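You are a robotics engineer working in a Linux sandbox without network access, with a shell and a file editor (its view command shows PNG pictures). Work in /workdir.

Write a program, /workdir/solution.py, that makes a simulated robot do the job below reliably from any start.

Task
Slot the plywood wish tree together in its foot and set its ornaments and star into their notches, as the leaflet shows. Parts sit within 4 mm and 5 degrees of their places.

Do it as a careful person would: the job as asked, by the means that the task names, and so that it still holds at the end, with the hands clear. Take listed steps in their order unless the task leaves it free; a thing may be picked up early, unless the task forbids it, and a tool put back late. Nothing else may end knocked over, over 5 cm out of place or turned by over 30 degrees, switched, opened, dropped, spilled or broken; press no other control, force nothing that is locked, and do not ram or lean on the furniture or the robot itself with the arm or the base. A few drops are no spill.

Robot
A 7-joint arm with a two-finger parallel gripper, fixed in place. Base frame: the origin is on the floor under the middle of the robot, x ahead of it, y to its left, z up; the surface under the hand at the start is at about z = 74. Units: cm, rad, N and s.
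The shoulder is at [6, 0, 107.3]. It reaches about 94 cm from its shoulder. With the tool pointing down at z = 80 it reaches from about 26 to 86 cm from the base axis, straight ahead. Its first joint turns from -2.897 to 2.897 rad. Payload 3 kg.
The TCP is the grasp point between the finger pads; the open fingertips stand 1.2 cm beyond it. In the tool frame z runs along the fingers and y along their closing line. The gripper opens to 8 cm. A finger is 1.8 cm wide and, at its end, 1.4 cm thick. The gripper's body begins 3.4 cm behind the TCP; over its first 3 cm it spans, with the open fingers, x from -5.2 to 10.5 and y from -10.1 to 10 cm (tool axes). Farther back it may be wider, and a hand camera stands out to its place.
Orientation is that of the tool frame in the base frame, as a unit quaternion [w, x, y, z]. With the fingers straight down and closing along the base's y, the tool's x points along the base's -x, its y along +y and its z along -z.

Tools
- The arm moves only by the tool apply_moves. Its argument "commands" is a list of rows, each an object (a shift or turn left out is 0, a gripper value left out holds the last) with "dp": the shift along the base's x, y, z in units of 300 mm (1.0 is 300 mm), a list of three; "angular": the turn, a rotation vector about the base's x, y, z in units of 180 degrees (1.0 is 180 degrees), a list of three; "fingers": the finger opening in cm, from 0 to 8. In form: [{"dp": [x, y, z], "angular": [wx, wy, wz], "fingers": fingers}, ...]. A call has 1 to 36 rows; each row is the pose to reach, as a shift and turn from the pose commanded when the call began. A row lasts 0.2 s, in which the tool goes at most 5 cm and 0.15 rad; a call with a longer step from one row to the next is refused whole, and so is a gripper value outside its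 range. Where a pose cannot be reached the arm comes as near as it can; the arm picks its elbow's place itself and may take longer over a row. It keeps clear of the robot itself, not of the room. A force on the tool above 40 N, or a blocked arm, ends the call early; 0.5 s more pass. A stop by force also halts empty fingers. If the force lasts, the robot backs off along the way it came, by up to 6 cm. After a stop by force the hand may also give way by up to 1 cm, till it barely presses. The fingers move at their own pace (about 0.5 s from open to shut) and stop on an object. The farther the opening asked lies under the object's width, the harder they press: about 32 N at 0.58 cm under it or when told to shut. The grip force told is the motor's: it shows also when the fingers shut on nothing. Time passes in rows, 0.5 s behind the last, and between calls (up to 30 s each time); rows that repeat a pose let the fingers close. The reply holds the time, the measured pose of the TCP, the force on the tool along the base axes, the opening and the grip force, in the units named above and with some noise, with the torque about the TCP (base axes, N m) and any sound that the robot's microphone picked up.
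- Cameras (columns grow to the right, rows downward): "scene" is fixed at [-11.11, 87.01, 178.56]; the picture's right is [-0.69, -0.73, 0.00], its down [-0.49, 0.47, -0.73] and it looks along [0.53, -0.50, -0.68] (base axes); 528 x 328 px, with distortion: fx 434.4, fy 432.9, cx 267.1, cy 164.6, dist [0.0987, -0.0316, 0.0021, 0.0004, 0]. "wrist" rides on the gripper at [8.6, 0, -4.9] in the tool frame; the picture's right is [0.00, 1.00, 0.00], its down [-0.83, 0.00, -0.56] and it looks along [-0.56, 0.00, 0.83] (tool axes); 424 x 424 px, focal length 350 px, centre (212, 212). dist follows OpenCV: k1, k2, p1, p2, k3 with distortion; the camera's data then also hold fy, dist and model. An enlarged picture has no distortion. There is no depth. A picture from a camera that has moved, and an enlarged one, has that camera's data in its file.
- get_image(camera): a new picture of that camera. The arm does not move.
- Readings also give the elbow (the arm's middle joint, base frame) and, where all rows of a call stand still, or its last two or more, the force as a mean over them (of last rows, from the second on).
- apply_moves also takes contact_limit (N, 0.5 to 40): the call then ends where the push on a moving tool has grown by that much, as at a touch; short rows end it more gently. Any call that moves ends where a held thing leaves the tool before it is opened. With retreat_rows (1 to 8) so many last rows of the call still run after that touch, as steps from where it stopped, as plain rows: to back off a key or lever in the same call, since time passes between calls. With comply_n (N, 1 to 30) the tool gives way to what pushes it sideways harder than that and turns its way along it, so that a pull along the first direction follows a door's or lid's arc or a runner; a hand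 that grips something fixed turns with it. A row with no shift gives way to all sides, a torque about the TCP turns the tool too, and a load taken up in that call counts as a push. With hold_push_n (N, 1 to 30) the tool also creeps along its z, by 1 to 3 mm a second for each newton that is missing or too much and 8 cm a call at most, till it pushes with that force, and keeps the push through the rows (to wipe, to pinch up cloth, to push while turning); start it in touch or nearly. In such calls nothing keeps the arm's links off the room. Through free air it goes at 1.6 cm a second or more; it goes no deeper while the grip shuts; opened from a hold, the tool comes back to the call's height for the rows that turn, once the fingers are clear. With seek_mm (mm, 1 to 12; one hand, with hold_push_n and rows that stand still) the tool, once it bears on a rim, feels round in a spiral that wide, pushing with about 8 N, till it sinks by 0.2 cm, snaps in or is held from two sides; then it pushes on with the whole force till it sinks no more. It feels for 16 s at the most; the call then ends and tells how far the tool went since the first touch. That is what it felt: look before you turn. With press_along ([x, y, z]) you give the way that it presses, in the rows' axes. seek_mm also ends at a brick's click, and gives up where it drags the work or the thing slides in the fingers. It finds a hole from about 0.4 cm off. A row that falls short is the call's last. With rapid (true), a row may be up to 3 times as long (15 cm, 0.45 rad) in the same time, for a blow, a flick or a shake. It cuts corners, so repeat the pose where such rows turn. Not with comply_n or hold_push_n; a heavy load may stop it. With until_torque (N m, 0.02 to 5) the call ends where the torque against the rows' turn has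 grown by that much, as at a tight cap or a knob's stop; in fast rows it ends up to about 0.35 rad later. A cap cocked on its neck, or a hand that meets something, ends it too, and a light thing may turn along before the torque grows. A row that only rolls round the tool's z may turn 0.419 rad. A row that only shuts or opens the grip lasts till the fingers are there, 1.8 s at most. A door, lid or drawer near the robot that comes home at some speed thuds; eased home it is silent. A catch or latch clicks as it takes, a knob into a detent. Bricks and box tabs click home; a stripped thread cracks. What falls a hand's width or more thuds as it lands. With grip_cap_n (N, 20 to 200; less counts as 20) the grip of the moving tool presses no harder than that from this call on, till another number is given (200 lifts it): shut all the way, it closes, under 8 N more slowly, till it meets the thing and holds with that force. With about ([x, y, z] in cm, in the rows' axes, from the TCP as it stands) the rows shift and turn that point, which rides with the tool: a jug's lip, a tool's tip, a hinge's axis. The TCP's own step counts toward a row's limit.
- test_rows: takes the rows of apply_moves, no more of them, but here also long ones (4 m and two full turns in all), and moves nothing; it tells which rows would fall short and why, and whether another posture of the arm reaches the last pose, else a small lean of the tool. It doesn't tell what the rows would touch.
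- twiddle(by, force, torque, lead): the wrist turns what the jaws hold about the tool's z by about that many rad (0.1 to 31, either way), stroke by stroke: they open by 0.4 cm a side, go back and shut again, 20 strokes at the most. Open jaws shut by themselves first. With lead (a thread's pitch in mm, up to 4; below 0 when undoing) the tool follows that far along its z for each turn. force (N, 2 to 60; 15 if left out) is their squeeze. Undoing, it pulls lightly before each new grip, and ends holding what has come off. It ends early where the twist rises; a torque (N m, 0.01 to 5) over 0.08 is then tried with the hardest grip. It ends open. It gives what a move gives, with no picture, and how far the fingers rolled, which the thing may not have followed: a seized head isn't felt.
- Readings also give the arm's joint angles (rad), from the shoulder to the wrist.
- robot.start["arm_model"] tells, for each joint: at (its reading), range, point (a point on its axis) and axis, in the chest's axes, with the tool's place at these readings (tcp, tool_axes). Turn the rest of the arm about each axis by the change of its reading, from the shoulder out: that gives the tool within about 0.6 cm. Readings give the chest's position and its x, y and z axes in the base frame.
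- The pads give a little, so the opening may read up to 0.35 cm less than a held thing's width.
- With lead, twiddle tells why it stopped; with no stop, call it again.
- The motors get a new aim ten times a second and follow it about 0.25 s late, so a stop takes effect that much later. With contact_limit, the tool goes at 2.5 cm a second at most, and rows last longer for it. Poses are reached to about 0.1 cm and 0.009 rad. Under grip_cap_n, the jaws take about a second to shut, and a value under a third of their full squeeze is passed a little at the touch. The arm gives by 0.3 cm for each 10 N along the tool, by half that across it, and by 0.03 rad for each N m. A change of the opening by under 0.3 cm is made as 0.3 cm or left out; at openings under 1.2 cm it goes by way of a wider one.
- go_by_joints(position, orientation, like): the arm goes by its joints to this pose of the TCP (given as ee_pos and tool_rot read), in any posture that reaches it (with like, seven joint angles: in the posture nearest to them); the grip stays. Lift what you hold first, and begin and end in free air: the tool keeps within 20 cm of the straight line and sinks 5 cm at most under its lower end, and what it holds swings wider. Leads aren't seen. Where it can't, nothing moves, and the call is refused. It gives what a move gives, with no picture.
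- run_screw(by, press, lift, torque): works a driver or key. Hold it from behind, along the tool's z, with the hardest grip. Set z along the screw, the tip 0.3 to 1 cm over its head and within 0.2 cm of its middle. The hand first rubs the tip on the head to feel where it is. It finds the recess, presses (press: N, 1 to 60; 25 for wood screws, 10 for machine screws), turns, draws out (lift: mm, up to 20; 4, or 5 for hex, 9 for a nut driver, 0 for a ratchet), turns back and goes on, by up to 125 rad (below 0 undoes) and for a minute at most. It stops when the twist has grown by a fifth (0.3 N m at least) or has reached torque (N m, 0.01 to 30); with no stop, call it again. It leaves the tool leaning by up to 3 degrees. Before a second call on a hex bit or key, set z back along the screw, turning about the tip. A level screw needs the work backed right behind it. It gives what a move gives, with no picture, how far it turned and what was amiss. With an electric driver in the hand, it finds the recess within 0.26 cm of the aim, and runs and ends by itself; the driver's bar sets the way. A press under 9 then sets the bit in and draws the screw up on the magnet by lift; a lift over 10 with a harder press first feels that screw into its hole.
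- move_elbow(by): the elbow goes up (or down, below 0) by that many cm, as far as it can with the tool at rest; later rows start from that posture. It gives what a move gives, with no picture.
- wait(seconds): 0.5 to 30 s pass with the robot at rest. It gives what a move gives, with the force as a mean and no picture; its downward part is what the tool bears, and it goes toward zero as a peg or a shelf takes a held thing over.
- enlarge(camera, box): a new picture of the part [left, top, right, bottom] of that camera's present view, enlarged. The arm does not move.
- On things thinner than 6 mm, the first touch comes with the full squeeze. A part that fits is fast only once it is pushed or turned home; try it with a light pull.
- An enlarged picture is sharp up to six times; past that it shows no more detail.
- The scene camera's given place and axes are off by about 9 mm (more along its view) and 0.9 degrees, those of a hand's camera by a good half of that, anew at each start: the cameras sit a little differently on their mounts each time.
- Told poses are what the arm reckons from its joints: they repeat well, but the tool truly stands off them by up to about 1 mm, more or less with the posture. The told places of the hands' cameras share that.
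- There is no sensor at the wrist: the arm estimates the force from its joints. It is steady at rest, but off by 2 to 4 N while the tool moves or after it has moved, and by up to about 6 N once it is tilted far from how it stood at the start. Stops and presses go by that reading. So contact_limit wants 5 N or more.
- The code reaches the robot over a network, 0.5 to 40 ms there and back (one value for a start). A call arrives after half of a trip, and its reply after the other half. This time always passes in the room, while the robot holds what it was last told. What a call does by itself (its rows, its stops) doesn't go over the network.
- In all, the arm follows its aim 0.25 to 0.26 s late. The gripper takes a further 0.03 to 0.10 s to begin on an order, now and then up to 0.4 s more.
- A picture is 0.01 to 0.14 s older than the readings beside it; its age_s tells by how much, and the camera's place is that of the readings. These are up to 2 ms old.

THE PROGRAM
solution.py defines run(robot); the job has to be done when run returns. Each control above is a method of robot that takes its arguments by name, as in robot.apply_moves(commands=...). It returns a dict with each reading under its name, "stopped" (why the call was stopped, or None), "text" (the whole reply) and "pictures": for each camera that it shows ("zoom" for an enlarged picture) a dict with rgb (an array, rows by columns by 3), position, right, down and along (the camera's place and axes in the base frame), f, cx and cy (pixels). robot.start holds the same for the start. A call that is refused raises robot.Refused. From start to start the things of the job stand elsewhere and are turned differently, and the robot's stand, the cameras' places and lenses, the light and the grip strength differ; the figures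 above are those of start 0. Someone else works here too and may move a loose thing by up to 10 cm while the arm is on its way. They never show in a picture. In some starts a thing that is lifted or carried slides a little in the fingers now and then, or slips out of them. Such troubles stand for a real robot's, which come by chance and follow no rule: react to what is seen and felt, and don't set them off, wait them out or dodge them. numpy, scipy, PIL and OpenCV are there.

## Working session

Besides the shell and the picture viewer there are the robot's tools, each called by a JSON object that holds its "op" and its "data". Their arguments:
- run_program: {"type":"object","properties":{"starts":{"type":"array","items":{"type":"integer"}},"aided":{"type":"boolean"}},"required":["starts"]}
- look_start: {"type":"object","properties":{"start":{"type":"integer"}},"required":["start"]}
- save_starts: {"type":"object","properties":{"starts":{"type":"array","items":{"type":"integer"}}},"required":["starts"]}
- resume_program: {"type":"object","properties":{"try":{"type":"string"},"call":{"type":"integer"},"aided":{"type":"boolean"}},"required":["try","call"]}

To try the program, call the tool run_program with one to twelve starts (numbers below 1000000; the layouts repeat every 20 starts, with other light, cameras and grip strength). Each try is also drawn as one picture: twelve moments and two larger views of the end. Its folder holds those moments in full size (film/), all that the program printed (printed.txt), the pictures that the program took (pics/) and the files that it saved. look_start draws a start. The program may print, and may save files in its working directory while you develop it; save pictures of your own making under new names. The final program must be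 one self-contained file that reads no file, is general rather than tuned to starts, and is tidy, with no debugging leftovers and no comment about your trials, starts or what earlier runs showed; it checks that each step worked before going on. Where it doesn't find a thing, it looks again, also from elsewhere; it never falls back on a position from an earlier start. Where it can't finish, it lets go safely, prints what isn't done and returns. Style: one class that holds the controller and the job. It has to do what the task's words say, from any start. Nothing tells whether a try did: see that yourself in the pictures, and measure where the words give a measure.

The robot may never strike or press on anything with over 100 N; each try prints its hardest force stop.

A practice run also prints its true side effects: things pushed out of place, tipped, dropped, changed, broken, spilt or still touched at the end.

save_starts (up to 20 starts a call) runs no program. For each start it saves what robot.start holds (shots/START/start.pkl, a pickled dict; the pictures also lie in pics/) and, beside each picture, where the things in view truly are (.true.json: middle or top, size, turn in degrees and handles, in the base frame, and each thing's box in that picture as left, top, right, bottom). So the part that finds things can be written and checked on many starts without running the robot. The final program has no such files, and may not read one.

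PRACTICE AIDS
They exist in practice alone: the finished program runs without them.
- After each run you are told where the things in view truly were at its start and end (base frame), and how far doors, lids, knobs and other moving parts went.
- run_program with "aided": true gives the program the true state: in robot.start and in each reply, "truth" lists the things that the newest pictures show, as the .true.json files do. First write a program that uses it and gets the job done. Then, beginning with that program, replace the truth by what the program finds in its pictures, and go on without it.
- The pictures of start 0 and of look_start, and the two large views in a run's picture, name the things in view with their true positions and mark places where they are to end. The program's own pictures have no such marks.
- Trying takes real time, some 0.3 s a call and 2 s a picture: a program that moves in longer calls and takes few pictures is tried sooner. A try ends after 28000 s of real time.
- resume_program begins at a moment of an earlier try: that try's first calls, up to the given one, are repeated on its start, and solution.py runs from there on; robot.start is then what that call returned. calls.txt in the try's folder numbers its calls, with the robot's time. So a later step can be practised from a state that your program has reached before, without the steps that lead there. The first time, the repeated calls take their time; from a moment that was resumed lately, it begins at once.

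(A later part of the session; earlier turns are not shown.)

```bash
cd /workdir; ls; ls dev; wc -l dev/p*.py dev/tail.py; cat dev/build.sh dev/lg.sh
```

```text
dev
pics
runs
shots
solution.py
start0
base.py
build.sh
collect.py
core.py
explore1.py
hand.py
lg.sh
m.png
m2.png
mont.py
off.py
p0_arm.py
p1_head.py
p2_vision.py
p3_job.py
pts.pkl
r_o3.png
r_o4.png
r_o5.png
r_o7.png
r_p1.png
r_p2.png
reach.py
rect.py
rf.py
rf2.py
sheet0.png
sheet1.png
stats.py
t1.py
t2.py
t3.py
t4.py
t5.py
tail.py
vw.py
wsheet.png
z.py
  190 dev/p0_arm.py
  269 dev/p1_head.py
  247 dev/p2_vision.py
  610 dev/p3_job.py
   60 dev/tail.py
 1376 total
cd /workdir; cat dev/p1_head.py dev/p0_arm.py dev/p2_vision.py dev/p3_job.py > dev/core.py
if [ "$1" = final ]; then cp dev/core.py solution.py; else cat dev/core.py dev/tail.py > solution.py; fi
python3 -c "import solution" && wc -l solution.py
# usage: lg.sh run [from-time] [to-time]
awk -v a=${2:-0} -v b=${3:-99999} '$1+0>=a && $1+0<=b' /workdir/runs/$1/log.txt | grep -v "   at \|>sink\|${X:-   ok }" | sed 's/\([^ ]\)  */\1 /g; s/\[ /[/g; s/ \]/]/g' | cut -c1-${W:-120}
```

```bash
cd /workdir; cat dev/p1_head.py
```

```text
"""Slots the plywood wish tree together and sets its ornaments and star, as the leaflet shows.

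Every thing is a flat slab of known outline. The wrist camera finds a slab by its colour and
measures it by laying the outline on the picture's edges: on the table, in the hand and on the
tree. Parts are held by their cut edges, which keeps the wide hand off the tree and turns their
face to the camera. The tree is turned on the table to bring its far branches within reach.

Units are cm and rad; poses are 4 x 4 matrices in the base frame. In a part's own frame x runs
across it, y up from its lower end and z out of its face.
"""
from itertools import chain, islice, product
from types import SimpleNamespace

import cv2
import numpy as np
from scipy.optimize import least_squares
from scipy.spatial.transform import Rotation

UP = np.array([0.0, 0.0, 1.0])
SDF_CELL = 0.05


def pose(position=(0, 0, 0), rotation=np.eye(3)):
    result = np.eye(4)
    result[:3, :3], result[:3, 3] = rotation, position
    return result


def turn(axis, angle):
    return pose(rotation=Rotation.from_euler(axis, angle).as_matrix())


def inverse(frame):
    return pose(-frame[:3, :3].T @ frame[:3, 3], frame[:3, :3].T)


def apply(frame, points):
    return np.asarray(points, float) @ frame[:3, :3].T + frame[:3, 3]


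def rotation_vector(matrix):
    return Rotation.from_matrix(matrix[:3, :3]).as_rotvec()


def rotation_matrix(vector):
    return cv2.Rodrigues(np.asarray(vector, float))[0]


def shifted(frame, shift):
    return pose(shift) @ frame


def wrap(angle):
    return (angle + np.pi) % (2 * np.pi) - np.pi


def bearing(vector):
    return np.arctan2(vector[1], vector[0])


def mirrored(half):
    """The closed outline of a symmetric part from its right half, listed from the bottom up."""
    return half + [(-x, y) for x, y in reversed(half)]


def rectangle(width, height):
    return mirrored([(width / 2, -height / 2), (width / 2, height / 2)])


def slab(thickness, *loops, grain=0.5):
    """A flat shape from its outline (anticlockwise) and holes (clockwise).

    It holds points and outward normals along the rim, points inside the face, a cloud of
    surface points about `grain` apart, and a grid of signed distances to the outline.
    """
    loops = [np.array(loop, float) for loop in loops]
    rim, normals = [], []
    for loop in loops:
        for start, end in zip(loop, np.roll(loop, -1, axis=0)):
            length = np.linalg.norm(end - start)
            count = max(1, int(length / (grain / 5)))
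            for share in (np.arange(count) + 0.5) / count if length > 0.12 else ():
                rim.append(start + share * (end - start))
                normals.append(np.array([end[1] - start[1], start[0] - end[0]]) / length)
    rim, corner = np.array(rim), loops[0].min(0) - 3
    face = np.zeros(((loops[0].max(0) + 3 - corner) / SDF_CELL).astype(int)[::-1], np.uint8)
    cv2.fillPoly(face, [np.round((loop - corner) / SDF_CELL).astype(np.int32) for loop in loops], 1)
    distance = SDF_CELL * (cv2.distanceTransform(1 - face, cv2.DIST_L2, 5)
                           - cv2.distanceTransform(face, cv2.DIST_L2, 5))
    stride = int(grain / SDF_CELL)
    inner = np.argwhere(distance[::stride, ::stride] < -0.2)[:, ::-1] * stride * SDF_CELL + corner
    wall = np.vstack([rim[::5], *loops])
    layers = np.linspace(-0.5, 0.5, int(thickness / grain) + 2) * thickness
    cloud = [np.c_[points, np.full(len(points), z)]
             for points, heights in ((wall, layers), (inner[::2], layers[[0, -1]])) for z in heights]
    centre = np.append(inner.mean(0), 0)
    return SimpleNamespace(half=thickness / 2, outline=loops[0], rim=rim, normals=np.array(normals),
                           inner=inner, cloud=np.vstack(cloud), distance=distance, corner=corner,
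                           centre=centre, radius=np.linalg.norm(wall - centre[:2], axis=1).max())


def outline_distance(shape, points):
    """Signed distance of points (x, y in the shape's frame) from its outline; below 0 inside."""
    cells = np.round((points[..., :2] - shape.corner) / SDF_CELL)
    within = np.clip(cells, 0, np.array(shape.distance.shape[::-1]) - 1).astype(int)
    return (shape.distance[within[..., 1], within[..., 0]]
            + SDF_CELL * np.linalg.norm(cells - within, axis=-1))


def thin_out(count, most):
    return np.unique(np.linspace(0, count - 1, min(count, most)).astype(int))


def colour_code(rgb):
    """Red against green, green against blue, and brightness, all on a log scale."""
    logs = np.log(rgb + 8)
    return np.stack([logs[..., 0] - logs[..., 1], logs[..., 1] - logs[..., 2], logs.mean(-1)], -1)


def likeness(codes, colour, tolerance):
    return np.exp(-0.5 * (((codes - colour) / tolerance) ** 2).sum(-1))


def sample(image, pixels):
    pixels = np.nan_to_num(pixels).astype(np.float32)
    return cv2.remap(image, pixels[..., 0], pixels[..., 1], cv2.INTER_LINEAR)


# The kit. Both panels share their lower branches; each half outline starts on the middle line.
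PLY = 0.6
LOWER_TIERS = [(10.8, 2.7), (10.8, 5.48), (9.73, 5.67), (9.53, 5.4), (9.53, 4.6), (8.87, 4.6), (8.87, 5.43),
               (8.6, 5.86), (7.8, 6.0), (4.4, 9.0), (7.2, 8.5), (7.2, 11.2)]
TOP_TIER = [(4.3, 11.7), (2.0, 14.2), (3.8, 13.9)]
ORNAMENT_SLOT = [(0.33, 1.3), (0.33, 0.32), (0.54, 0)]
OUTLINES = {
    'light': [(3.8, 0), (4.0, 0.33), (4.0, 3.58), *LOWER_TIERS, (6.12, 11.39), (5.93, 11.12), (5.93, 10.3),
              (5.27, 10.3), (5.27, 11.14), (5.02, 11.57), *TOP_TIER, (1.3, 16.6), (0.53, 16.6),
              (0.33, 16.28), (0.33, 9.2)],
    'dark': [(0.33, 9.22), (0.33, 0.37), (0.53, 0), (2.4, 0), (2.6, 0.35), (2.6, 3.6), *LOWER_TIERS, *TOP_TIER,
             (1.1, 18.0), (1.1, 20.3), (0.53, 20.3), (0.33, 19.98), (0.33, 19.2)],
    'ball': [*ORNAMENT_SLOT, (0.98, 0.1), (1.47, 0.47), (1.82, 0.93), (2.02, 1.41), (2.08, 1.93), (2.0, 2.6),
             (1.61, 3.32), (1.07, 3.76), (0.5, 4.0), (0.5, 4.5)],
    'bell': [*ORNAMENT_SLOT, (2.1, 0), (2.1, 0.4), (1.6, 1.1), (1.4, 2.8), (1.1, 3.5), (0.4, 3.9), (0.4, 4.5)],
    'parcel': [*ORNAMENT_SLOT, (1.7, 0), (1.7, 3.2), (0.5, 3.2), (1.3, 3.8), (1.0, 4.4), (0, 3.8)],
    'star': [(0.33, 2.0), (0.33, 1.0), (0.53, 0.72), (0.53, 0.57), (1.46, 0), (1.91, 0), (1.44, 1.97),
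             (2.85, 3.18), (2.85, 3.51), (0.89, 3.66), (0.14, 5.47)],
}
CROSS = mirrored([(0.34, -2.68), (0.34, -0.34), (4.08, -0.34), (4.08, 0.34), (0.34, 0.34), (0.34, 2.68)])
SHAPES = {kind: slab(PLY, mirrored(half), grain=0.5 if kind in ('light', 'dark') else 0.25)
          for kind, half in OUTLINES.items()}
SHAPES.update(foot=slab(2.6, rectangle(14, 14), CROSS[::-1]), holder=slab(2.4, rectangle(12, 7)),
              long_rack=slab(1.6, rectangle(26.4, 4.5)), short_rack=slab(1.6, rectangle(19.8, 4.5)),
              leaflet=slab(0.2, rectangle(42, 29.7), grain=2.0))

PANELS = 'light', 'dark'
ORNAMENTS = 'ball', 'bell', 'star', 'parcel'
RACK_SLOTS = {'long_rack': (-9.9, -3.3, 3.3, 9.9), 'short_rack': (-6.6, 0, 6.6)}


def new_thing(kind, place):
    return SimpleNamespace(kind=kind, shape=SHAPES[kind], pose=place, quality=0.0, stand=None)


def middle_of(thing):
    return apply(thing.pose, thing.shape.centre)


def among(thing, group):
    return any(thing is member for member in group)


# Face colours as colour codes less the table's, with their tolerances.
WOOD = (0.02, 0.16, 0.35), (0.1, 0.1, 0.2)
COLOURS = {'light': ((-0.44, 0.63, -0.3), (0.16, 0.25, 1)), 'dark': ((-0.76, 0.29, -0.9), (0.22, 0.2, 1)),
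           'ball': ((1.2, 0.1, -0.8), (0.4, 0.3, 1)), 'bell': ((-0.62, -0.68, -0.55), (0.25, 0.3, 1)),
           'star': ((0.15, 1.27, -0.3), (0.15, 0.4, 1)), 'parcel': ((-0.06, -0.04, 0.2), (0.06, 0.07, 0.3)),
           'leaflet': ((-0.14, -0.13, 0.55), (0.08, 0.08, 0.25)),
           'foot': WOOD, 'holder': WOOD, 'long_rack': WOOD, 'short_rack': WOOD}

# Ways to rest: the ranges of the face's slope, of the turn in its plane and of the height over the table.
FLAT = (0, 0), (0, 0), (0, 0)
STANDING = (np.pi / 2, np.pi / 2), (0, 0), (0.75, 0.75)
LEANING = (1.1, 1.1), (0, 0), (0, 0)
FALLEN = (0, 1.6), (-np.pi, np.pi), (0, 2.6)

# How far a fit may shift and turn a thing, along and about the axes that are given with it.
ON_TABLE = 2, 2, 1, 0.01, 0.01, 0.3
UPRIGHT = 2, 2, 0.5, 0.02, 0.02, 0.3
FREE = 2, 2, 2, 0.3, 0.3, 0.3
IN_SLOT = 0.4, 0.4, 0.15, 0.04, 0.04, 0.08
IN_HAND = 0.5, 0.2, 0.5, 0.05, 0.1, 0.015
LYING = 1, 1, 0.03, 0.005, 0.005, 0.3
NUDGED = 1, 1, 0.1, 0.002, 0.002, 0.05
SLID = 1, 0.4, 1, 0.2, 0.2, 0.05

# The hand, in the tool frame.
FINGER = slab(1.85, [(0, -3.4), (2.6, -3.4), (2.6, -2.3), (1.48, -0.55), (1.48, 1.2), (0, 1.2)], grain=0.3)
SIDE_ON = turn('x', np.pi / 2)
HAND = [(slab(20.5, mirrored([(3, -10.5), (2.5, -8), (1.85, -3.4)]), grain=1.0), SIDE_ON),
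        (slab(2.8, [(-5.2, -8.2), (3, -10), (9, -8.4), (11, -6.9), (9.5, -4.8), (7.5, -6.1), (0, -4.4),
                    (-5.2, -4.4)], grain=0.7), SIDE_ON),
        (slab(3.5, [(8.8 * np.cos(a), 8.8 * np.sin(a)) for a in np.arange(12) * np.pi / 6], grain=1.5),
         pose((0, 0, -12.75))),
        (slab(14, [(5.5 * np.cos(a), 5.5 * np.sin(a)) for a in np.arange(12) * np.pi / 6], grain=1.5),
         pose((0, 0, -21)))]
PADDING = 0.5
DOWNWARD = turn('y', np.pi)
CAMERA_PITCH = 0.6
ACROSS = turn('y', np.pi / 2)
FACES = np.eye(4), turn('y', np.pi)

# Points on the finger pads (tool x, z) that a grip may use.
MIDDLE, TIP, FLAT_TIP, CORNER = (0, 0.33), (0, 1.2), (0, 1.0), (-0.78, 1.06)
BEFORE_FACE = pose(rotation=[[0, -1, 0], [0, 0, -1], [1, 0, 0]])


def grips(height, pad, width, opening, tilts, rocks=(0,), spins=(0,), x=0):
    """Holds on a part's cut edges: the pads' point lies at (x, height) and the camera is before the face.

    The hand leans away from the face by a tilt and is turned about the face's normal by a spin.
    A rock leans it sideways instead, and the part follows as the fingers close. All are in degrees.
    """
    point = pose((x, height, 0))
    return [SimpleNamespace(width=width, opening=opening, shallow=pad in (FLAT_TIP, CORNER), sets=tilt < 90,
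                            rock=point @ turn('z', np.radians(rock)) @ inverse(point),
                            tool=point @ turn('z', np.radians(spin)) @ turn('x', np.radians(tilt))
                            @ BEFORE_FACE @ pose((-pad[0], 0, -pad[1])))
            for rock, spin, tilt in product(rocks, spins, tilts)]


def lying_grips(across, lengthwise):
    """Holds on a lying part: slanted ones from which it can be set in, and upright ones to move it."""
    return ([grip for y, width in across for grip in grips(y, CORNER, width, min(8, width + 1), (50, 60))]
            + [grip for y, width in across for grip in grips(y, FLAT_TIP, width, min(8, width + 1), (90,), spins=(0, 180))]
            + [grip for x, y, width in lengthwise
               for grip in grips(y, FLAT_TIP, width, width + 1, (90,), spins=(90, -90), x=x)])


# The holds of each part in order of preference.
BRANCH_ENDS = [(-10.3, 4.15, 2.85), (10.3, 4.15, 2.85)]
GRIPS = {
    'light': grips(13.9, MIDDLE, 7.55, 8, (10, 20, 28, 36, 45, 52)) + lying_grips([(13.9, 7.55)], BRANCH_ENDS),
    'dark': grips(19.15, MIDDLE, 2.2, 4, (0, 10, 20, 30, 40)) + lying_grips([(13.9, 7.55), (19.15, 2.2)], BRANCH_ENDS),
    'ball': grips(2.15, MIDDLE, 4.15, 5.2, (30, 36)) + grips(4.07, TIP, 1.0, 2.2, (18, 26))
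            + grips(4.17, TIP, 1.0, 2.2, (18,), (8, -8, 15, -15)) + lying_grips([(1.95, 4.15)], [(0, 2.25, 4.5)]),
    'bell': grips(2.3, MIDDLE, 3.1, 4.6, (30, 36)) + grips(3.98, TIP, 0.8, 2.2, (18, 26))
            + lying_grips([(2.1, 3.05)], [(0, 2.25, 4.5)]),
    'parcel': grips(2.6, MIDDLE, 3.4, 4.2, (25, 18, 32)) + lying_grips([(2.0, 3.4)], [(0, 2.2, 4.35)]),
    'star': grips(3.35, MIDDLE, 5.7, 6.5, (10, 0, 20, 30)) + lying_grips([(3.35, 5.7)], []),
}


def turning_grip(top, tilt):
    """A hold on both faces of a panel's top, which does not twist out of the fingers."""
    return SimpleNamespace(width=PLY, opening=2.4, shallow=False, tool=pose((0, top - 2.1, 0)) @ ACROSS
                           @ turn('x', np.radians(tilt)) @ BEFORE_FACE)


# The leaflet's steps. A seat: the part, its pose on the foot, and the heights above that from which
# it is lined up, one for each slot that it has to enter on its way down.
ON_FOOT = {'light': pose((0, 0, -0.3)) @ SIDE_ON, 'dark': pose((0, 0, -0.3)) @ SIDE_ON @ ACROSS}
STEPS = [
    [('light', ON_FOOT['light'], (2.9,))],
    [('dark', ON_FOOT['dark'], (17.9, 8.7, 2.9))],
    [(kind, ON_FOOT[panel] @ pose((x, 3.3, 0)) @ ACROSS, (3.5,))
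     for kind, panel in (('bell', 'dark'), ('ball', 'light')) for x in (-9.2, 9.2)],
    [('parcel', ON_FOOT['light'] @ pose((x, 9.0, 0)) @ ACROSS, (3.5,)) for x in (-5.6, 5.6)],
    [('star', ON_FOOT['dark'] @ pose((0, 17.2, 0)) @ ACROSS, (4.0,))],
]
```

```bash
cd /workdir; cat dev/p0_arm.py
```

```text
class WishTree:
    """The controller and the job. A step that fails raises RuntimeError and is taken up again."""

    def __init__(self, robot):
        self.robot, self.reading = robot, robot.start
        self.aim = self.tool()
        self.opening = 8.0

        model = robot.start['arm_model']
        chest = pose(robot.start['chest position'], np.transpose(robot.start['chest axes']))
        self.rest_angles = np.array(model['at'])
        self.joint_axes = np.array(model['axis']) @ chest[:3, :3].T
        self.joint_points = apply(chest, model['point'])
        self.rest_tool = chest @ pose(model['tcp'], np.transpose(model['tool_axes']))
        self.joint_limits = np.transpose(model['range']) + [[0.12], [-0.12]]
        self.joint_limits[0, 3] = 0.72  # Below this the elbow is all but straight.
        self.shoulder = self.joint_points[0]
        self.hand_cloud = np.vstack([apply(place, shape.cloud) for shape, place in HAND])

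        self.camera_in_tool = inverse(self.aim) @ self.camera_pose(robot.start['pictures']['wrist'])
        self.camera_error = np.eye(4)
        self.table, self.table_tint = 74.0, None

        self.things, self.overview, self.foot = [], [], None
        self.held = self.in_hand = self.grip = None
        self.trouble_spot, self.tree_in_doubt = None, False
        self.homes = {}
        self.steps = [[SimpleNamespace(kind=kind, offset=offset, gates=gates, on_tree=True, part=None)
                       for kind, offset, gates in step] for step in STEPS]
        self.seats = list(chain(*self.steps))

    # ------------------------------------------------------------------ the arm

    def tool(self):
        w, x, y, z = self.reading['tool_rot']
        return pose(self.reading['ee_pos'], Rotation.from_quat([x, y, z, w]).as_matrix())

    def azimuth(self, point):
        return bearing(point - self.shoulder)

    def stance(self, tool):
        """A tool pose as position, lean from straight down, and heading within the wrist's range."""
        axis = np.cross(-UP, tool[:3, 2])
        lean = axis / (np.linalg.norm(axis) + 1e-9) * np.arccos(np.clip(-tool[2, 2], -1, 1))
        middle = self.azimuth(tool[:3, 3]) + np.pi / 4
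        return np.r_[tool[:3, 3], lean, middle + wrap(bearing(rotation_matrix(-lean) @ -tool[:3, 0]) - middle)]

    def awkwardness(self, tool):
        """How far the hand is turned from looking away from the robot."""
        return abs(self.stance(tool)[6] - self.azimuth(tool[:3, 3]) - 0.3)

    def posture(self, tool):
        """Joint angles that reach the pose with room to spare, or None."""
        ahead = self.azimuth(tool[:3, 3])
        angles = np.clip([ahead, 0.2, 0, 1.8, 0, 1.0, ahead - self.stance(tool)[6]], *self.joint_limits)
        for _ in range(40):
            frame, axes, points = np.eye(4), [], []
            for angle, axis, point in zip(angles - self.rest_angles, self.joint_axes, self.joint_points):
                axes.append(frame[:3, :3] @ axis)
                points.append(apply(frame, point))
                rotation = rotation_matrix(axis * angle)
                frame = frame @ pose(point - rotation @ point, rotation)
            frame = frame @ self.rest_tool
            miss = np.r_[(tool - frame)[:3, 3] / 30, rotation_vector(tool[:3, :3] @ frame[:3, :3].T)]
            if np.linalg.norm(miss) < 0.002:
                return angles
            slopes = np.c_[np.cross(axes, frame[:3, 3] - points) / 30, axes]
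            step = slopes @ np.linalg.solve(slopes.T @ slopes + 0.001 * np.eye(6), miss)
            angles = np.clip(angles + step * min(1, 0.4 / np.abs(step).max()), *self.joint_limits)
        return None

    def gap(self, points, padding, others):
        """The least distance between padded points and the things; 3 cm and more count alike."""
        least = 3.0
        for thing in others:
            local = apply(inverse(thing.pose), points)
            beyond = np.abs(local[:, 2]) - thing.shape.half
            near = (beyond < 4) & (np.abs(local - thing.shape.centre).max(1) < thing.shape.radius + 4)
            if near.any():
                sides = np.c_[outline_distance(thing.shape, local[near]), beyond[near]]
                distance = np.linalg.norm(np.maximum(sides, 0), axis=1) + np.minimum(sides.max(1), 0)
                least = min(least, (distance - padding[near]).min())
        return least

    def clearance(self, tool, opening, spare=None, load=None):
        """How far the hand and its load (points in the tool frame) keep off all but the spared thing."""
        clouds = [apply(finger.pose, FINGER.cloud) for finger in self.fingers(np.eye(4), opening)]
        points = apply(tool, np.vstack([self.hand_cloud, *clouds] + ([] if load is None else [load])))
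        padding = PADDING * (np.arange(len(points)) < len(self.hand_cloud))
        others = [thing for thing in self.things if thing is not spare]
        return min((points[:, 2] - padding).min() - self.table, self.gap(points, padding, others))

    def line(self, start, goal, pace=4.0):
        """Poses, one a row, that ease from one pose to the other at up to `pace` cm a row."""
        first, last = self.stance(start), self.stance(goal)
        change = last - first
        turning = np.linalg.norm(change[3:6]) + abs(change[6])
        count = int(np.ceil(np.pi / 2 * max(np.linalg.norm(change[:3]) / pace, turning / 0.13, 1e-3)))
        stances = first + change * (1 - np.cos(np.arange(1, count + 1) * np.pi / count))[:, None] / 2
        return [pose(s[:3], rotation_matrix(s[3:6])) @ turn('z', s[6]) @ DOWNWARD for s in stances]

    def rows(self, poses):
        rows, turned = [], np.zeros(3)
        for target in poses:
            short = rotation_vector(target @ inverse(self.aim)) / np.pi
            long = short * (1 - 2 / (np.linalg.norm(short) + 1e-9))
            turned = min(short, long, key=lambda vector: np.linalg.norm(vector - turned))
            rows.append({'dp': ((target - self.aim)[:3, 3] / 30).tolist(), 'angular': turned.tolist(),
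                         'fingers': self.opening})
        return rows

    def follow(self, poses, rest=1):
        """Runs through the poses and rests at the last; raises if the arm is stopped or loses its load."""
        poses = list(poses) + [poses[-1]] * rest
        for first in range(0, len(poses), 20):
            batch = poses[first:first + 20]
            self.reading = self.robot.apply_moves(commands=self.rows(batch))
            off = inverse(batch[-1]) @ self.tool()
            astray = np.linalg.norm(off[:3, 3]) > 1.0 or np.linalg.norm(rotation_vector(off)) > 0.06
            self.aim = self.tool() if self.reading['stopped'] or astray else batch[-1]
            if self.held:
                self.held.pose = self.tool() @ self.in_hand
                if self.reading['width'] < 0.4:
                    self.lose(self.held)
            if self.reading['stopped'] or astray:
                raise RuntimeError(self.reading['stopped'] or 'the arm fell short of its pose')

    def move(self, goal, pace=1.0, rest=1):
        self.follow(self.line(self.aim, goal, pace), rest)

    def set_fingers(self, opening):
        self.opening = float(opening)
        self.follow([self.aim], rest=3)

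    def drawn_in(self, tool, extra):
        """The pose, drawn toward the shoulder as far as reaching it takes, and by `extra` more."""
        inward = np.append((self.shoulder - tool[:3, 3])[:2], 0)
        for distance in np.arange(0, np.linalg.norm(inward) - 32, 2.0):
            if self.posture(shifted(tool, inward / np.linalg.norm(inward) * distance)) is not None:
                return shifted(tool, inward / np.linalg.norm(inward) * (distance + extra))
        return tool

    def routes(self, goal):
        """Ways to the goal that keep clear of the known things, the lowest first."""
        load = None if self.held is None else apply(self.in_hand, self.held.shape.cloud)
        opening = self.opening if self.held is None else self.reading['width']
        ends = [self.aim, goal]
        end_gaps = [self.clearance(end, opening, self.held, load) for end in ends]

        def clear(tool):
            allowed = min(1.5, *(gap - 0.3 + 0.1 * np.linalg.norm((tool - end)[:3, 3])
                                 for gap, end in zip(end_gaps, ends)))
            return self.clearance(tool, opening, self.held, load) >= allowed

        for extra in (0, 5, 12):
            for level in (0, 10, 15, 20, 26, 32, 38, 44):
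                corners = [self.drawn_in(shifted(end, UP * max(0, self.table + level - end[2, 3])), extra)
                           for end in ends] if level else []
                legs = list(zip([self.aim] + corners, corners + [goal]))
                if all(clear(tool) for leg in legs for tool in self.line(*leg, pace=2.5)):
                    yield [tool for leg in legs for tool in self.line(*leg)]

    def in_reach(self, poses):
        reply = self.robot.test_rows(commands=self.rows([poses[k] for k in thin_out(len(poses), 30)]))
        return 'fall short' not in reply['text']

    def unwind(self):
        """Takes the arm up into free air and there into its plainest posture."""
        free = self.drawn_in(shifted(self.aim, UP * max(0, self.table + 46 - self.aim[2, 3])), 10)
        route = next(self.routes(free), None)
        angles = self.posture(free)
        if route is None or angles is None:
            raise RuntimeError('no way up into free air')
        self.follow(route)
        x, y, z, w = Rotation.from_matrix(free[:3, :3]).as_quat()
        self.reading = self.robot.go_by_joints(position=free[:3, 3].tolist(), orientation=[w, x, y, z],
                                               like=angles.tolist())
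        self.aim = self.tool()

    def travel(self, goal, then=()):
        """Goes to the goal round the known things, in a posture that also reaches the poses `then`."""
        for attempt in range(2):
            for route in islice(self.routes(goal), 6):
                if self.in_reach(route + list(then)):
                    return self.follow(route, rest=2)
            if attempt == 0:
                self.unwind()
        raise RuntimeError('found no free way for the arm')
```

```bash
cd /workdir; cat dev/p2_vision.py
```

```text
    # ------------------------------------------------------------------ seeing

    def camera_pose(self, picture):
        axes = np.c_[picture['right'], picture['down'], picture['along']]
        return pose(picture['position'], Rotation.from_matrix(axes).as_matrix())

    def make_view(self, picture):
        """A wrist picture with what is needed to measure in it."""
        camera = self.camera_pose(picture)
        tool = camera @ inverse(self.camera_in_tool)
        rgb = cv2.GaussianBlur(picture['rgb'].astype(np.float32), (0, 0), 0.6)
        return SimpleNamespace(rgb=rgb, camera=camera, tool=tool, f=picture['f'],
                               centre=np.array([picture['cx'], picture['cy']]) - 0.5,
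                               fingers=self.fingers(tool, self.reading['width']))

    def fingers(self, tool, opening):
        side = pose((0, opening / 2, 0), [[0, 0, 1], [1, 0, 0], [0, 1, 0]])
        return [SimpleNamespace(shape=FINGER, pose=tool @ turn('z', angle) @ side) for angle in (0, np.pi)]

    def eye(self, view):
        return view.camera @ self.camera_error

    def project(self, view, points):
        seen = apply(inverse(self.eye(view)), points)
        return view.centre + view.f * seen[..., :2] / np.maximum(seen[..., 2:], 0.1)

    def rays(self, view, pixels):
        return np.c_[(pixels - view.centre) / view.f, np.ones(len(pixels))] @ self.eye(view)[:3, :3].T

    def visible(self, view, points, own):
        """Which points lie in the picture with no other known thing in front of them."""
        pixels = self.project(view, points)
        seen = ((pixels > 5) & (pixels < np.array(view.rgb.shape[1::-1]) - 6)).all(1)
        for other in self.things + view.fingers:
            local = inverse(other.pose)
            origin = apply(local, self.eye(view)[:3, 3])
            ray = apply(local, points) - origin
            passing = np.linalg.norm(np.cross(ray, other.shape.centre - origin), axis=1)
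            if other is not own and (passing < (other.shape.radius + 1) * np.linalg.norm(ray, axis=1)).any():
                faces = (other.shape.half + 0.12) * np.array([[-1], [1]])
                enter, leave = np.clip((faces - origin[2]) / (ray[:, 2] + 1e-9), 0, 1)
                within = origin + np.linspace(enter, leave, 7)[..., None] * ray
                seen &= (enter == leave) | (outline_distance(other.shape, within) > 0.04).all(0)
        return seen

    def codes(self, view):
        """The view's colour codes less those of the table."""
        codes = colour_code(view.rgb) - np.append(self.table_tint, 0).astype(np.float32)
        table = np.abs(codes[..., :2]).max(-1) < 0.05
        codes[..., 2] -= np.median(codes[table, 2] if table.mean() > 0.1 else codes[..., 2])
        return codes

    def find_edges(self, thing, view, reach):
        """Looks up to `reach` to both sides of the thing's outline for the edge of its face.

        Gives the outline points in sight, their normals in the picture, the edge's offset along
        these in pixels (NaN where there is none) and the pixels per cm; None if too little shows.
        """
        shape = thing.shape
        sight = apply(inverse(thing.pose), self.eye(view)[:3, 3]) - shape.centre
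        if abs(sight[2]) < 0.2 * np.linalg.norm(sight):
            return None

        def on_face(points, side=np.sign(sight[2])):
            return apply(thing.pose, np.c_[points, np.full(len(points), side * shape.half)])

        deep = shape.inner[outline_distance(shape, shape.inner) < -min(reach, 0.1 * shape.radius)]
        inner = on_face(deep[thin_out(len(deep), 300)])
        inner = inner[self.visible(view, inner, thing)]
        chosen = np.flatnonzero(self.visible(view, on_face(shape.rim - 0.08 * shape.normals), thing))
        if len(inner) < 8 or len(chosen) < 15:
            return None
        chosen = chosen[thin_out(len(chosen), 300)]
        rim, normals = shape.rim[chosen], shape.normals[chosen]
        points = on_face(rim)
        pixels = self.project(view, points)
        along = self.project(view, on_face(rim + 0.01 * normals[:, ::-1] * (-1, 1))) - pixels
        along /= np.linalg.norm(along, axis=1, keepdims=True) + 1e-9
        outward = along[:, ::-1] * (1, -1) * -np.sign(sight[2])
        scale = view.f / np.linalg.norm(sight)

        colour, tolerance = map(np.array, COLOURS[thing.kind])
        codes = colour_code(sample(view.rgb, self.project(view, inner)[None])[0])
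        fitting = likeness(codes[:, :2] - self.table_tint, colour[:2], tolerance[:2]) > 0.15
        if fitting.mean() < 0.25:
            return points, outward, np.full(len(points), np.nan), scale
        nearest = np.linalg.norm(points[:, None] - inner[fitting], axis=-1).argsort(1)[:, :15]
        colour = np.median(codes[fitting][nearest], axis=1, keepdims=True)

        span = max(reach * scale, 2.5)
        step = max(1.0, span / 16)
        offsets = np.arange(-np.ceil(span / step) - 3, np.ceil(span / step) + 4) * step
        line = pixels[:, None] + offsets[:, None] * outward[:, None]

        def scan(line):
            profile = np.mean([sample(view.rgb, line + side * along[:, None]) for side in (-1, 0, 1)], axis=0)
            codes = colour_code(profile)
            change = (((codes[:, 4:-2] - codes[:, 2:-4]) / tolerance) ** 2).sum(-1)
            return profile, likeness(codes, colour, tolerance * (1, 1, 1.5)), change / (change + 1.5)

        profile, alike, sharp = scan(line)
        score = (alike[:, :-6] + alike[:, 1:-5]) / 2 * sharp * (1 - 0.3 * np.abs(offsets[3:-3]) / span)
        if COLOURS[thing.kind] is WOOD:
            # A block's side wall looks like its top, so the top's edge needs the wall's edge behind it.
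            wall = ((self.project(view, on_face(rim, -np.sign(sight[2]))) - pixels) * outward).sum(1)
            behind = scan(line + (wall[:, None] * outward)[:, None])[2]
            score *= np.where(((wall > 1) & (wall < 2 * span + 2))[:, None], behind, 1)
        best = score.argmax(1)

        window = profile[np.arange(len(best))[:, None], best[:, None] + np.arange(1, 7)]
        opponent = window @ np.array([[1, 0, 0.12], [-1, 1, 0.12], [0, -1, 0.12]])
        departure = np.linalg.norm(opponent - opponent[:, :1], axis=-1)
        departure /= departure.max(1, keepdims=True) + 1e-6
        after = np.maximum((departure > 0.5).argmax(1), 1)
        low, high = (departure[np.arange(len(best)), after + k] for k in (-1, 0))
        found = offsets[best + after] + step * (0.5 - low) / np.maximum(high - low, 1e-6)
        return points, outward, np.where(score.max(1) > 0.12, found, np.nan), scale

    def fit(self, group, views, freedom, axes=np.eye(3), reach=0.8):
        """Moves the things, as one body, till their outlines lie on the edges in the views.

        Gives the share of the visible outline that was matched.
        """
        pivot = middle_of(group[0])
        frame = np.kron(np.eye(2), axes)
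        stiffness = frame @ np.diag(np.power(freedom, -2.0)) @ frame.T
        moved, quality = np.zeros(6), 0.0
        for span in np.maximum(reach * np.array([1, 1, 0.6, 0.35, 0.2, 0.1, 0.05]), 0.06):
            rows, shown = [np.zeros((0, 9))], 0
            for view in views:
                eye = self.eye(view)
                for edges in filter(None, (self.find_edges(thing, view, span) for thing in group)):
                    points, outward, miss, scale = edges
                    seen = apply(inverse(eye), points)
                    slope = np.c_[outward, -(outward * seen[:, :2]).sum(1) / seen[:, 2]]
                    slope = slope @ eye[:3, :3].T * view.f / seen[:, 2:]
                    limits = np.tile([max(0.4, 0.012 * scale), span * scale], (len(miss), 1))
                    rows.append(np.c_[slope, np.cross(points - pivot, slope), miss, limits][np.isfinite(miss)])
                    shown += len(miss)
            rows = np.vstack(rows)
            if len(rows) < 12:
                return 0.0
            slopes, (misses, noise, window) = rows[:, :6], rows[:, 6:].T
            step = np.zeros(6)
            for narrowing in (0.6, 0.4, 0.25, 0.15):
                width = np.maximum(2 * noise, narrowing * window)
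                weighted = slopes.T * 0.15 / noise ** 2 / (1 + ((misses - slopes @ step) / width) ** 2) ** 2
                step = np.linalg.solve(weighted @ slopes + stiffness, weighted @ misses - stiffness @ moved)
            motion = pose(pivot + step[:3], rotation_matrix(step[3:])) @ pose(-pivot)
            moved, pivot = moved + step, pivot + step[:3]
            for thing in group:
                thing.pose = motion @ thing.pose
            quality = (np.abs(misses - slopes @ step) < 3 * noise).sum() / shown
        return quality

    def in_sight(self, thing, view):
        edges = self.find_edges(thing, view, 0.1)
        return edges is not None and len(edges[0]) > 0.2 * min(300, len(thing.shape.rim))

    def solve_camera(self, foot, sightings):
        """Finds how the camera truly sits on the hand from the foot's pose as seen from several sides."""
        start = pose(foot.pose[:3, 3]) @ turn('z', bearing(foot.pose[:3, 0]))

        def unpack(x):
            return pose(x[:3], rotation_matrix(x[3:6])), shifted(start, x[6:9]) @ turn('z', x[9])

        def misfit(x):
            error, place = unpack(x)
            gaps = [inverse(place) @ camera @ error @ seen for camera, seen in sightings]
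            return np.concatenate([x[:6] / (0.6, 0.6, 1.2, 0.01, 0.01, 0.01), [place[2, 3] - self.table - 1.3],
                                   *(np.r_[gap[:3, 3] / 0.06, rotation_vector(gap) / 0.002] for gap in gaps)])

        solution = least_squares(misfit, np.zeros(10), loss='soft_l1', f_scale=2)
        self.camera_error, foot.pose = unpack(solution.x)
        self.table = foot.pose[2, 3] - foot.shape.half
        return np.sqrt(np.mean(solution.fun ** 2))

    def guess_poses(self, kind, view, resting, near=None, taken=()):
        """Poses at which the kind's outline covers its colour in the view, the best first."""
        shape, eye = SHAPES[kind], self.eye(view)[:3, 3]
        colour = likeness(self.codes(view), *COLOURS[kind]).astype(np.float32)
        for other in taken:
            rim = np.c_[other.shape.outline, np.zeros(len(other.shape.outline))]
            both = [self.project(view, apply(other.pose, rim + (0, 0, z * other.shape.half))) for z in (-1, 1)]
            cv2.fillPoly(colour, [np.clip(both[0], -999, 999).astype(np.int32)], 0)
            cv2.fillPoly(colour, [np.clip(both[1], -999, 999).astype(np.int32)], 0)
        seeds = np.argwhere(cv2.blur(colour, (3, 3)) > 0.6)[:, ::-1]
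        if len(seeds) < 20:
            return []
        random = np.random.default_rng(0)
        rim = thin_out(len(shape.rim), 50)
        margin = min(0.25 + 0.03 * shape.radius, 0.6) * shape.normals[rim]
        probes = np.vstack([shape.rim[rim] - margin, shape.inner[thin_out(len(shape.inner), 30)],
                            shape.rim[rim] + margin]) - shape.centre[:2]
        signs = np.where(np.arange(len(probes)) < len(probes) - len(rim), 1 / 80, -1 / 65)
        low, high = np.array([(-np.inf, np.inf)] * 3 + list(resting)).T

        def place(guesses):
            turns = Rotation.from_euler('ZXZ', guesses[:, 2:5]).as_matrix()
            depth = ((shape.outline - shape.centre[:2]) @ turns[:, 2, :2].T).min(0)
            face = shape.half * np.where(turns[:, 2, 2] > 0.8, 1, 0)
            height = self.table + guesses[:, 5] - depth + shape.half * np.abs(turns[:, 2, 2]) + face
            rays = self.rays(view, guesses[:, :2])
            centres = eye + rays * ((height - eye[2]) / np.minimum(rays[:, 2], -0.02))[:, None]
            return turns, centres

        count = 20000 if resting is FALLEN else 6000
        guesses = np.c_[seeds[random.integers(len(seeds), size=count)], random.uniform(-np.pi, np.pi, count),
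                        random.uniform(low[3:], high[3:], (count, 3))]
        if resting is FALLEN:
            guesses[::2, 3] *= 0.15
        for spread in (1, 0.6, 0.35, 0.2, 0):
            turns, centres = place(guesses)
            points = centres[:, None] + probes @ turns[:, :, :2].transpose(0, 2, 1)
            scores = sample(colour, self.project(view, points)) @ signs
            if near is not None:
                scores -= np.linalg.norm(centres[:, :2] - near[0][:2], axis=1) > near[1]
            order = np.argsort(-scores)
            if spread:
                cells = np.round(np.c_[centres[:, :2] / shape.radius * 3, guesses[:, 2] + guesses[:, 4]][order])
                kept = order[np.sort(np.unique(cells, axis=0, return_index=True)[1])[:40]]
                pixel = 0.15 * shape.radius * view.f / np.linalg.norm(centres[kept] - eye, axis=1)
                jitter = np.c_[pixel, pixel, np.tile([0.2, 0.15, 0.2, 0.5], (len(kept), 1))] * spread
                trials = guesses[kept] + jitter * random.normal(size=(60, len(kept), 6))
                guesses = np.clip(np.vstack([guesses[kept], *trials]), low, high)
        poses = []
        for k in order[scores[order] > max(0.15, 0.6 * scores.max())][:600]:
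            facing = np.sign(turns[k, :, 2] @ (eye - centres[k]))
            found = pose(centres[k], turns[k]) @ pose(-shape.centre - (0, 0, facing * shape.half))
            if all(np.linalg.norm(centres[k] - centre) > 0.5 * shape.radius
                   or abs(turns[k, :, 0] @ across) < 0.9 for _, centre, across in poses):
                poses.append((found, centres[k], turns[k, :, 0]))
        return [found for found, _, _ in poses[:4]]

    def detect(self, kind, view, resting, near=None):
        """The best match of the kind in the view that is not a thing known already, or None."""
        freedom = FREE if resting is FALLEN else UPRIGHT if resting is STANDING else ON_TABLE
        taken = [thing for thing in self.things if COLOURS.get(thing.kind) == COLOURS[kind]]
        best = None
        for guess in self.guess_poses(kind, view, resting, near, taken):
            thing = new_thing(kind, guess)
            thing.quality = self.fit([thing], [view], freedom, reach=0.25 + 0.05 * thing.shape.radius)
            rim = apply(thing.pose, np.c_[thing.shape.rim, np.full(len(thing.shape.rim), thing.shape.half)])
            if self.visible(view, rim, thing).mean() > 0.45 and (best is None or thing.quality > best.quality):
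                best = thing
        return best
```

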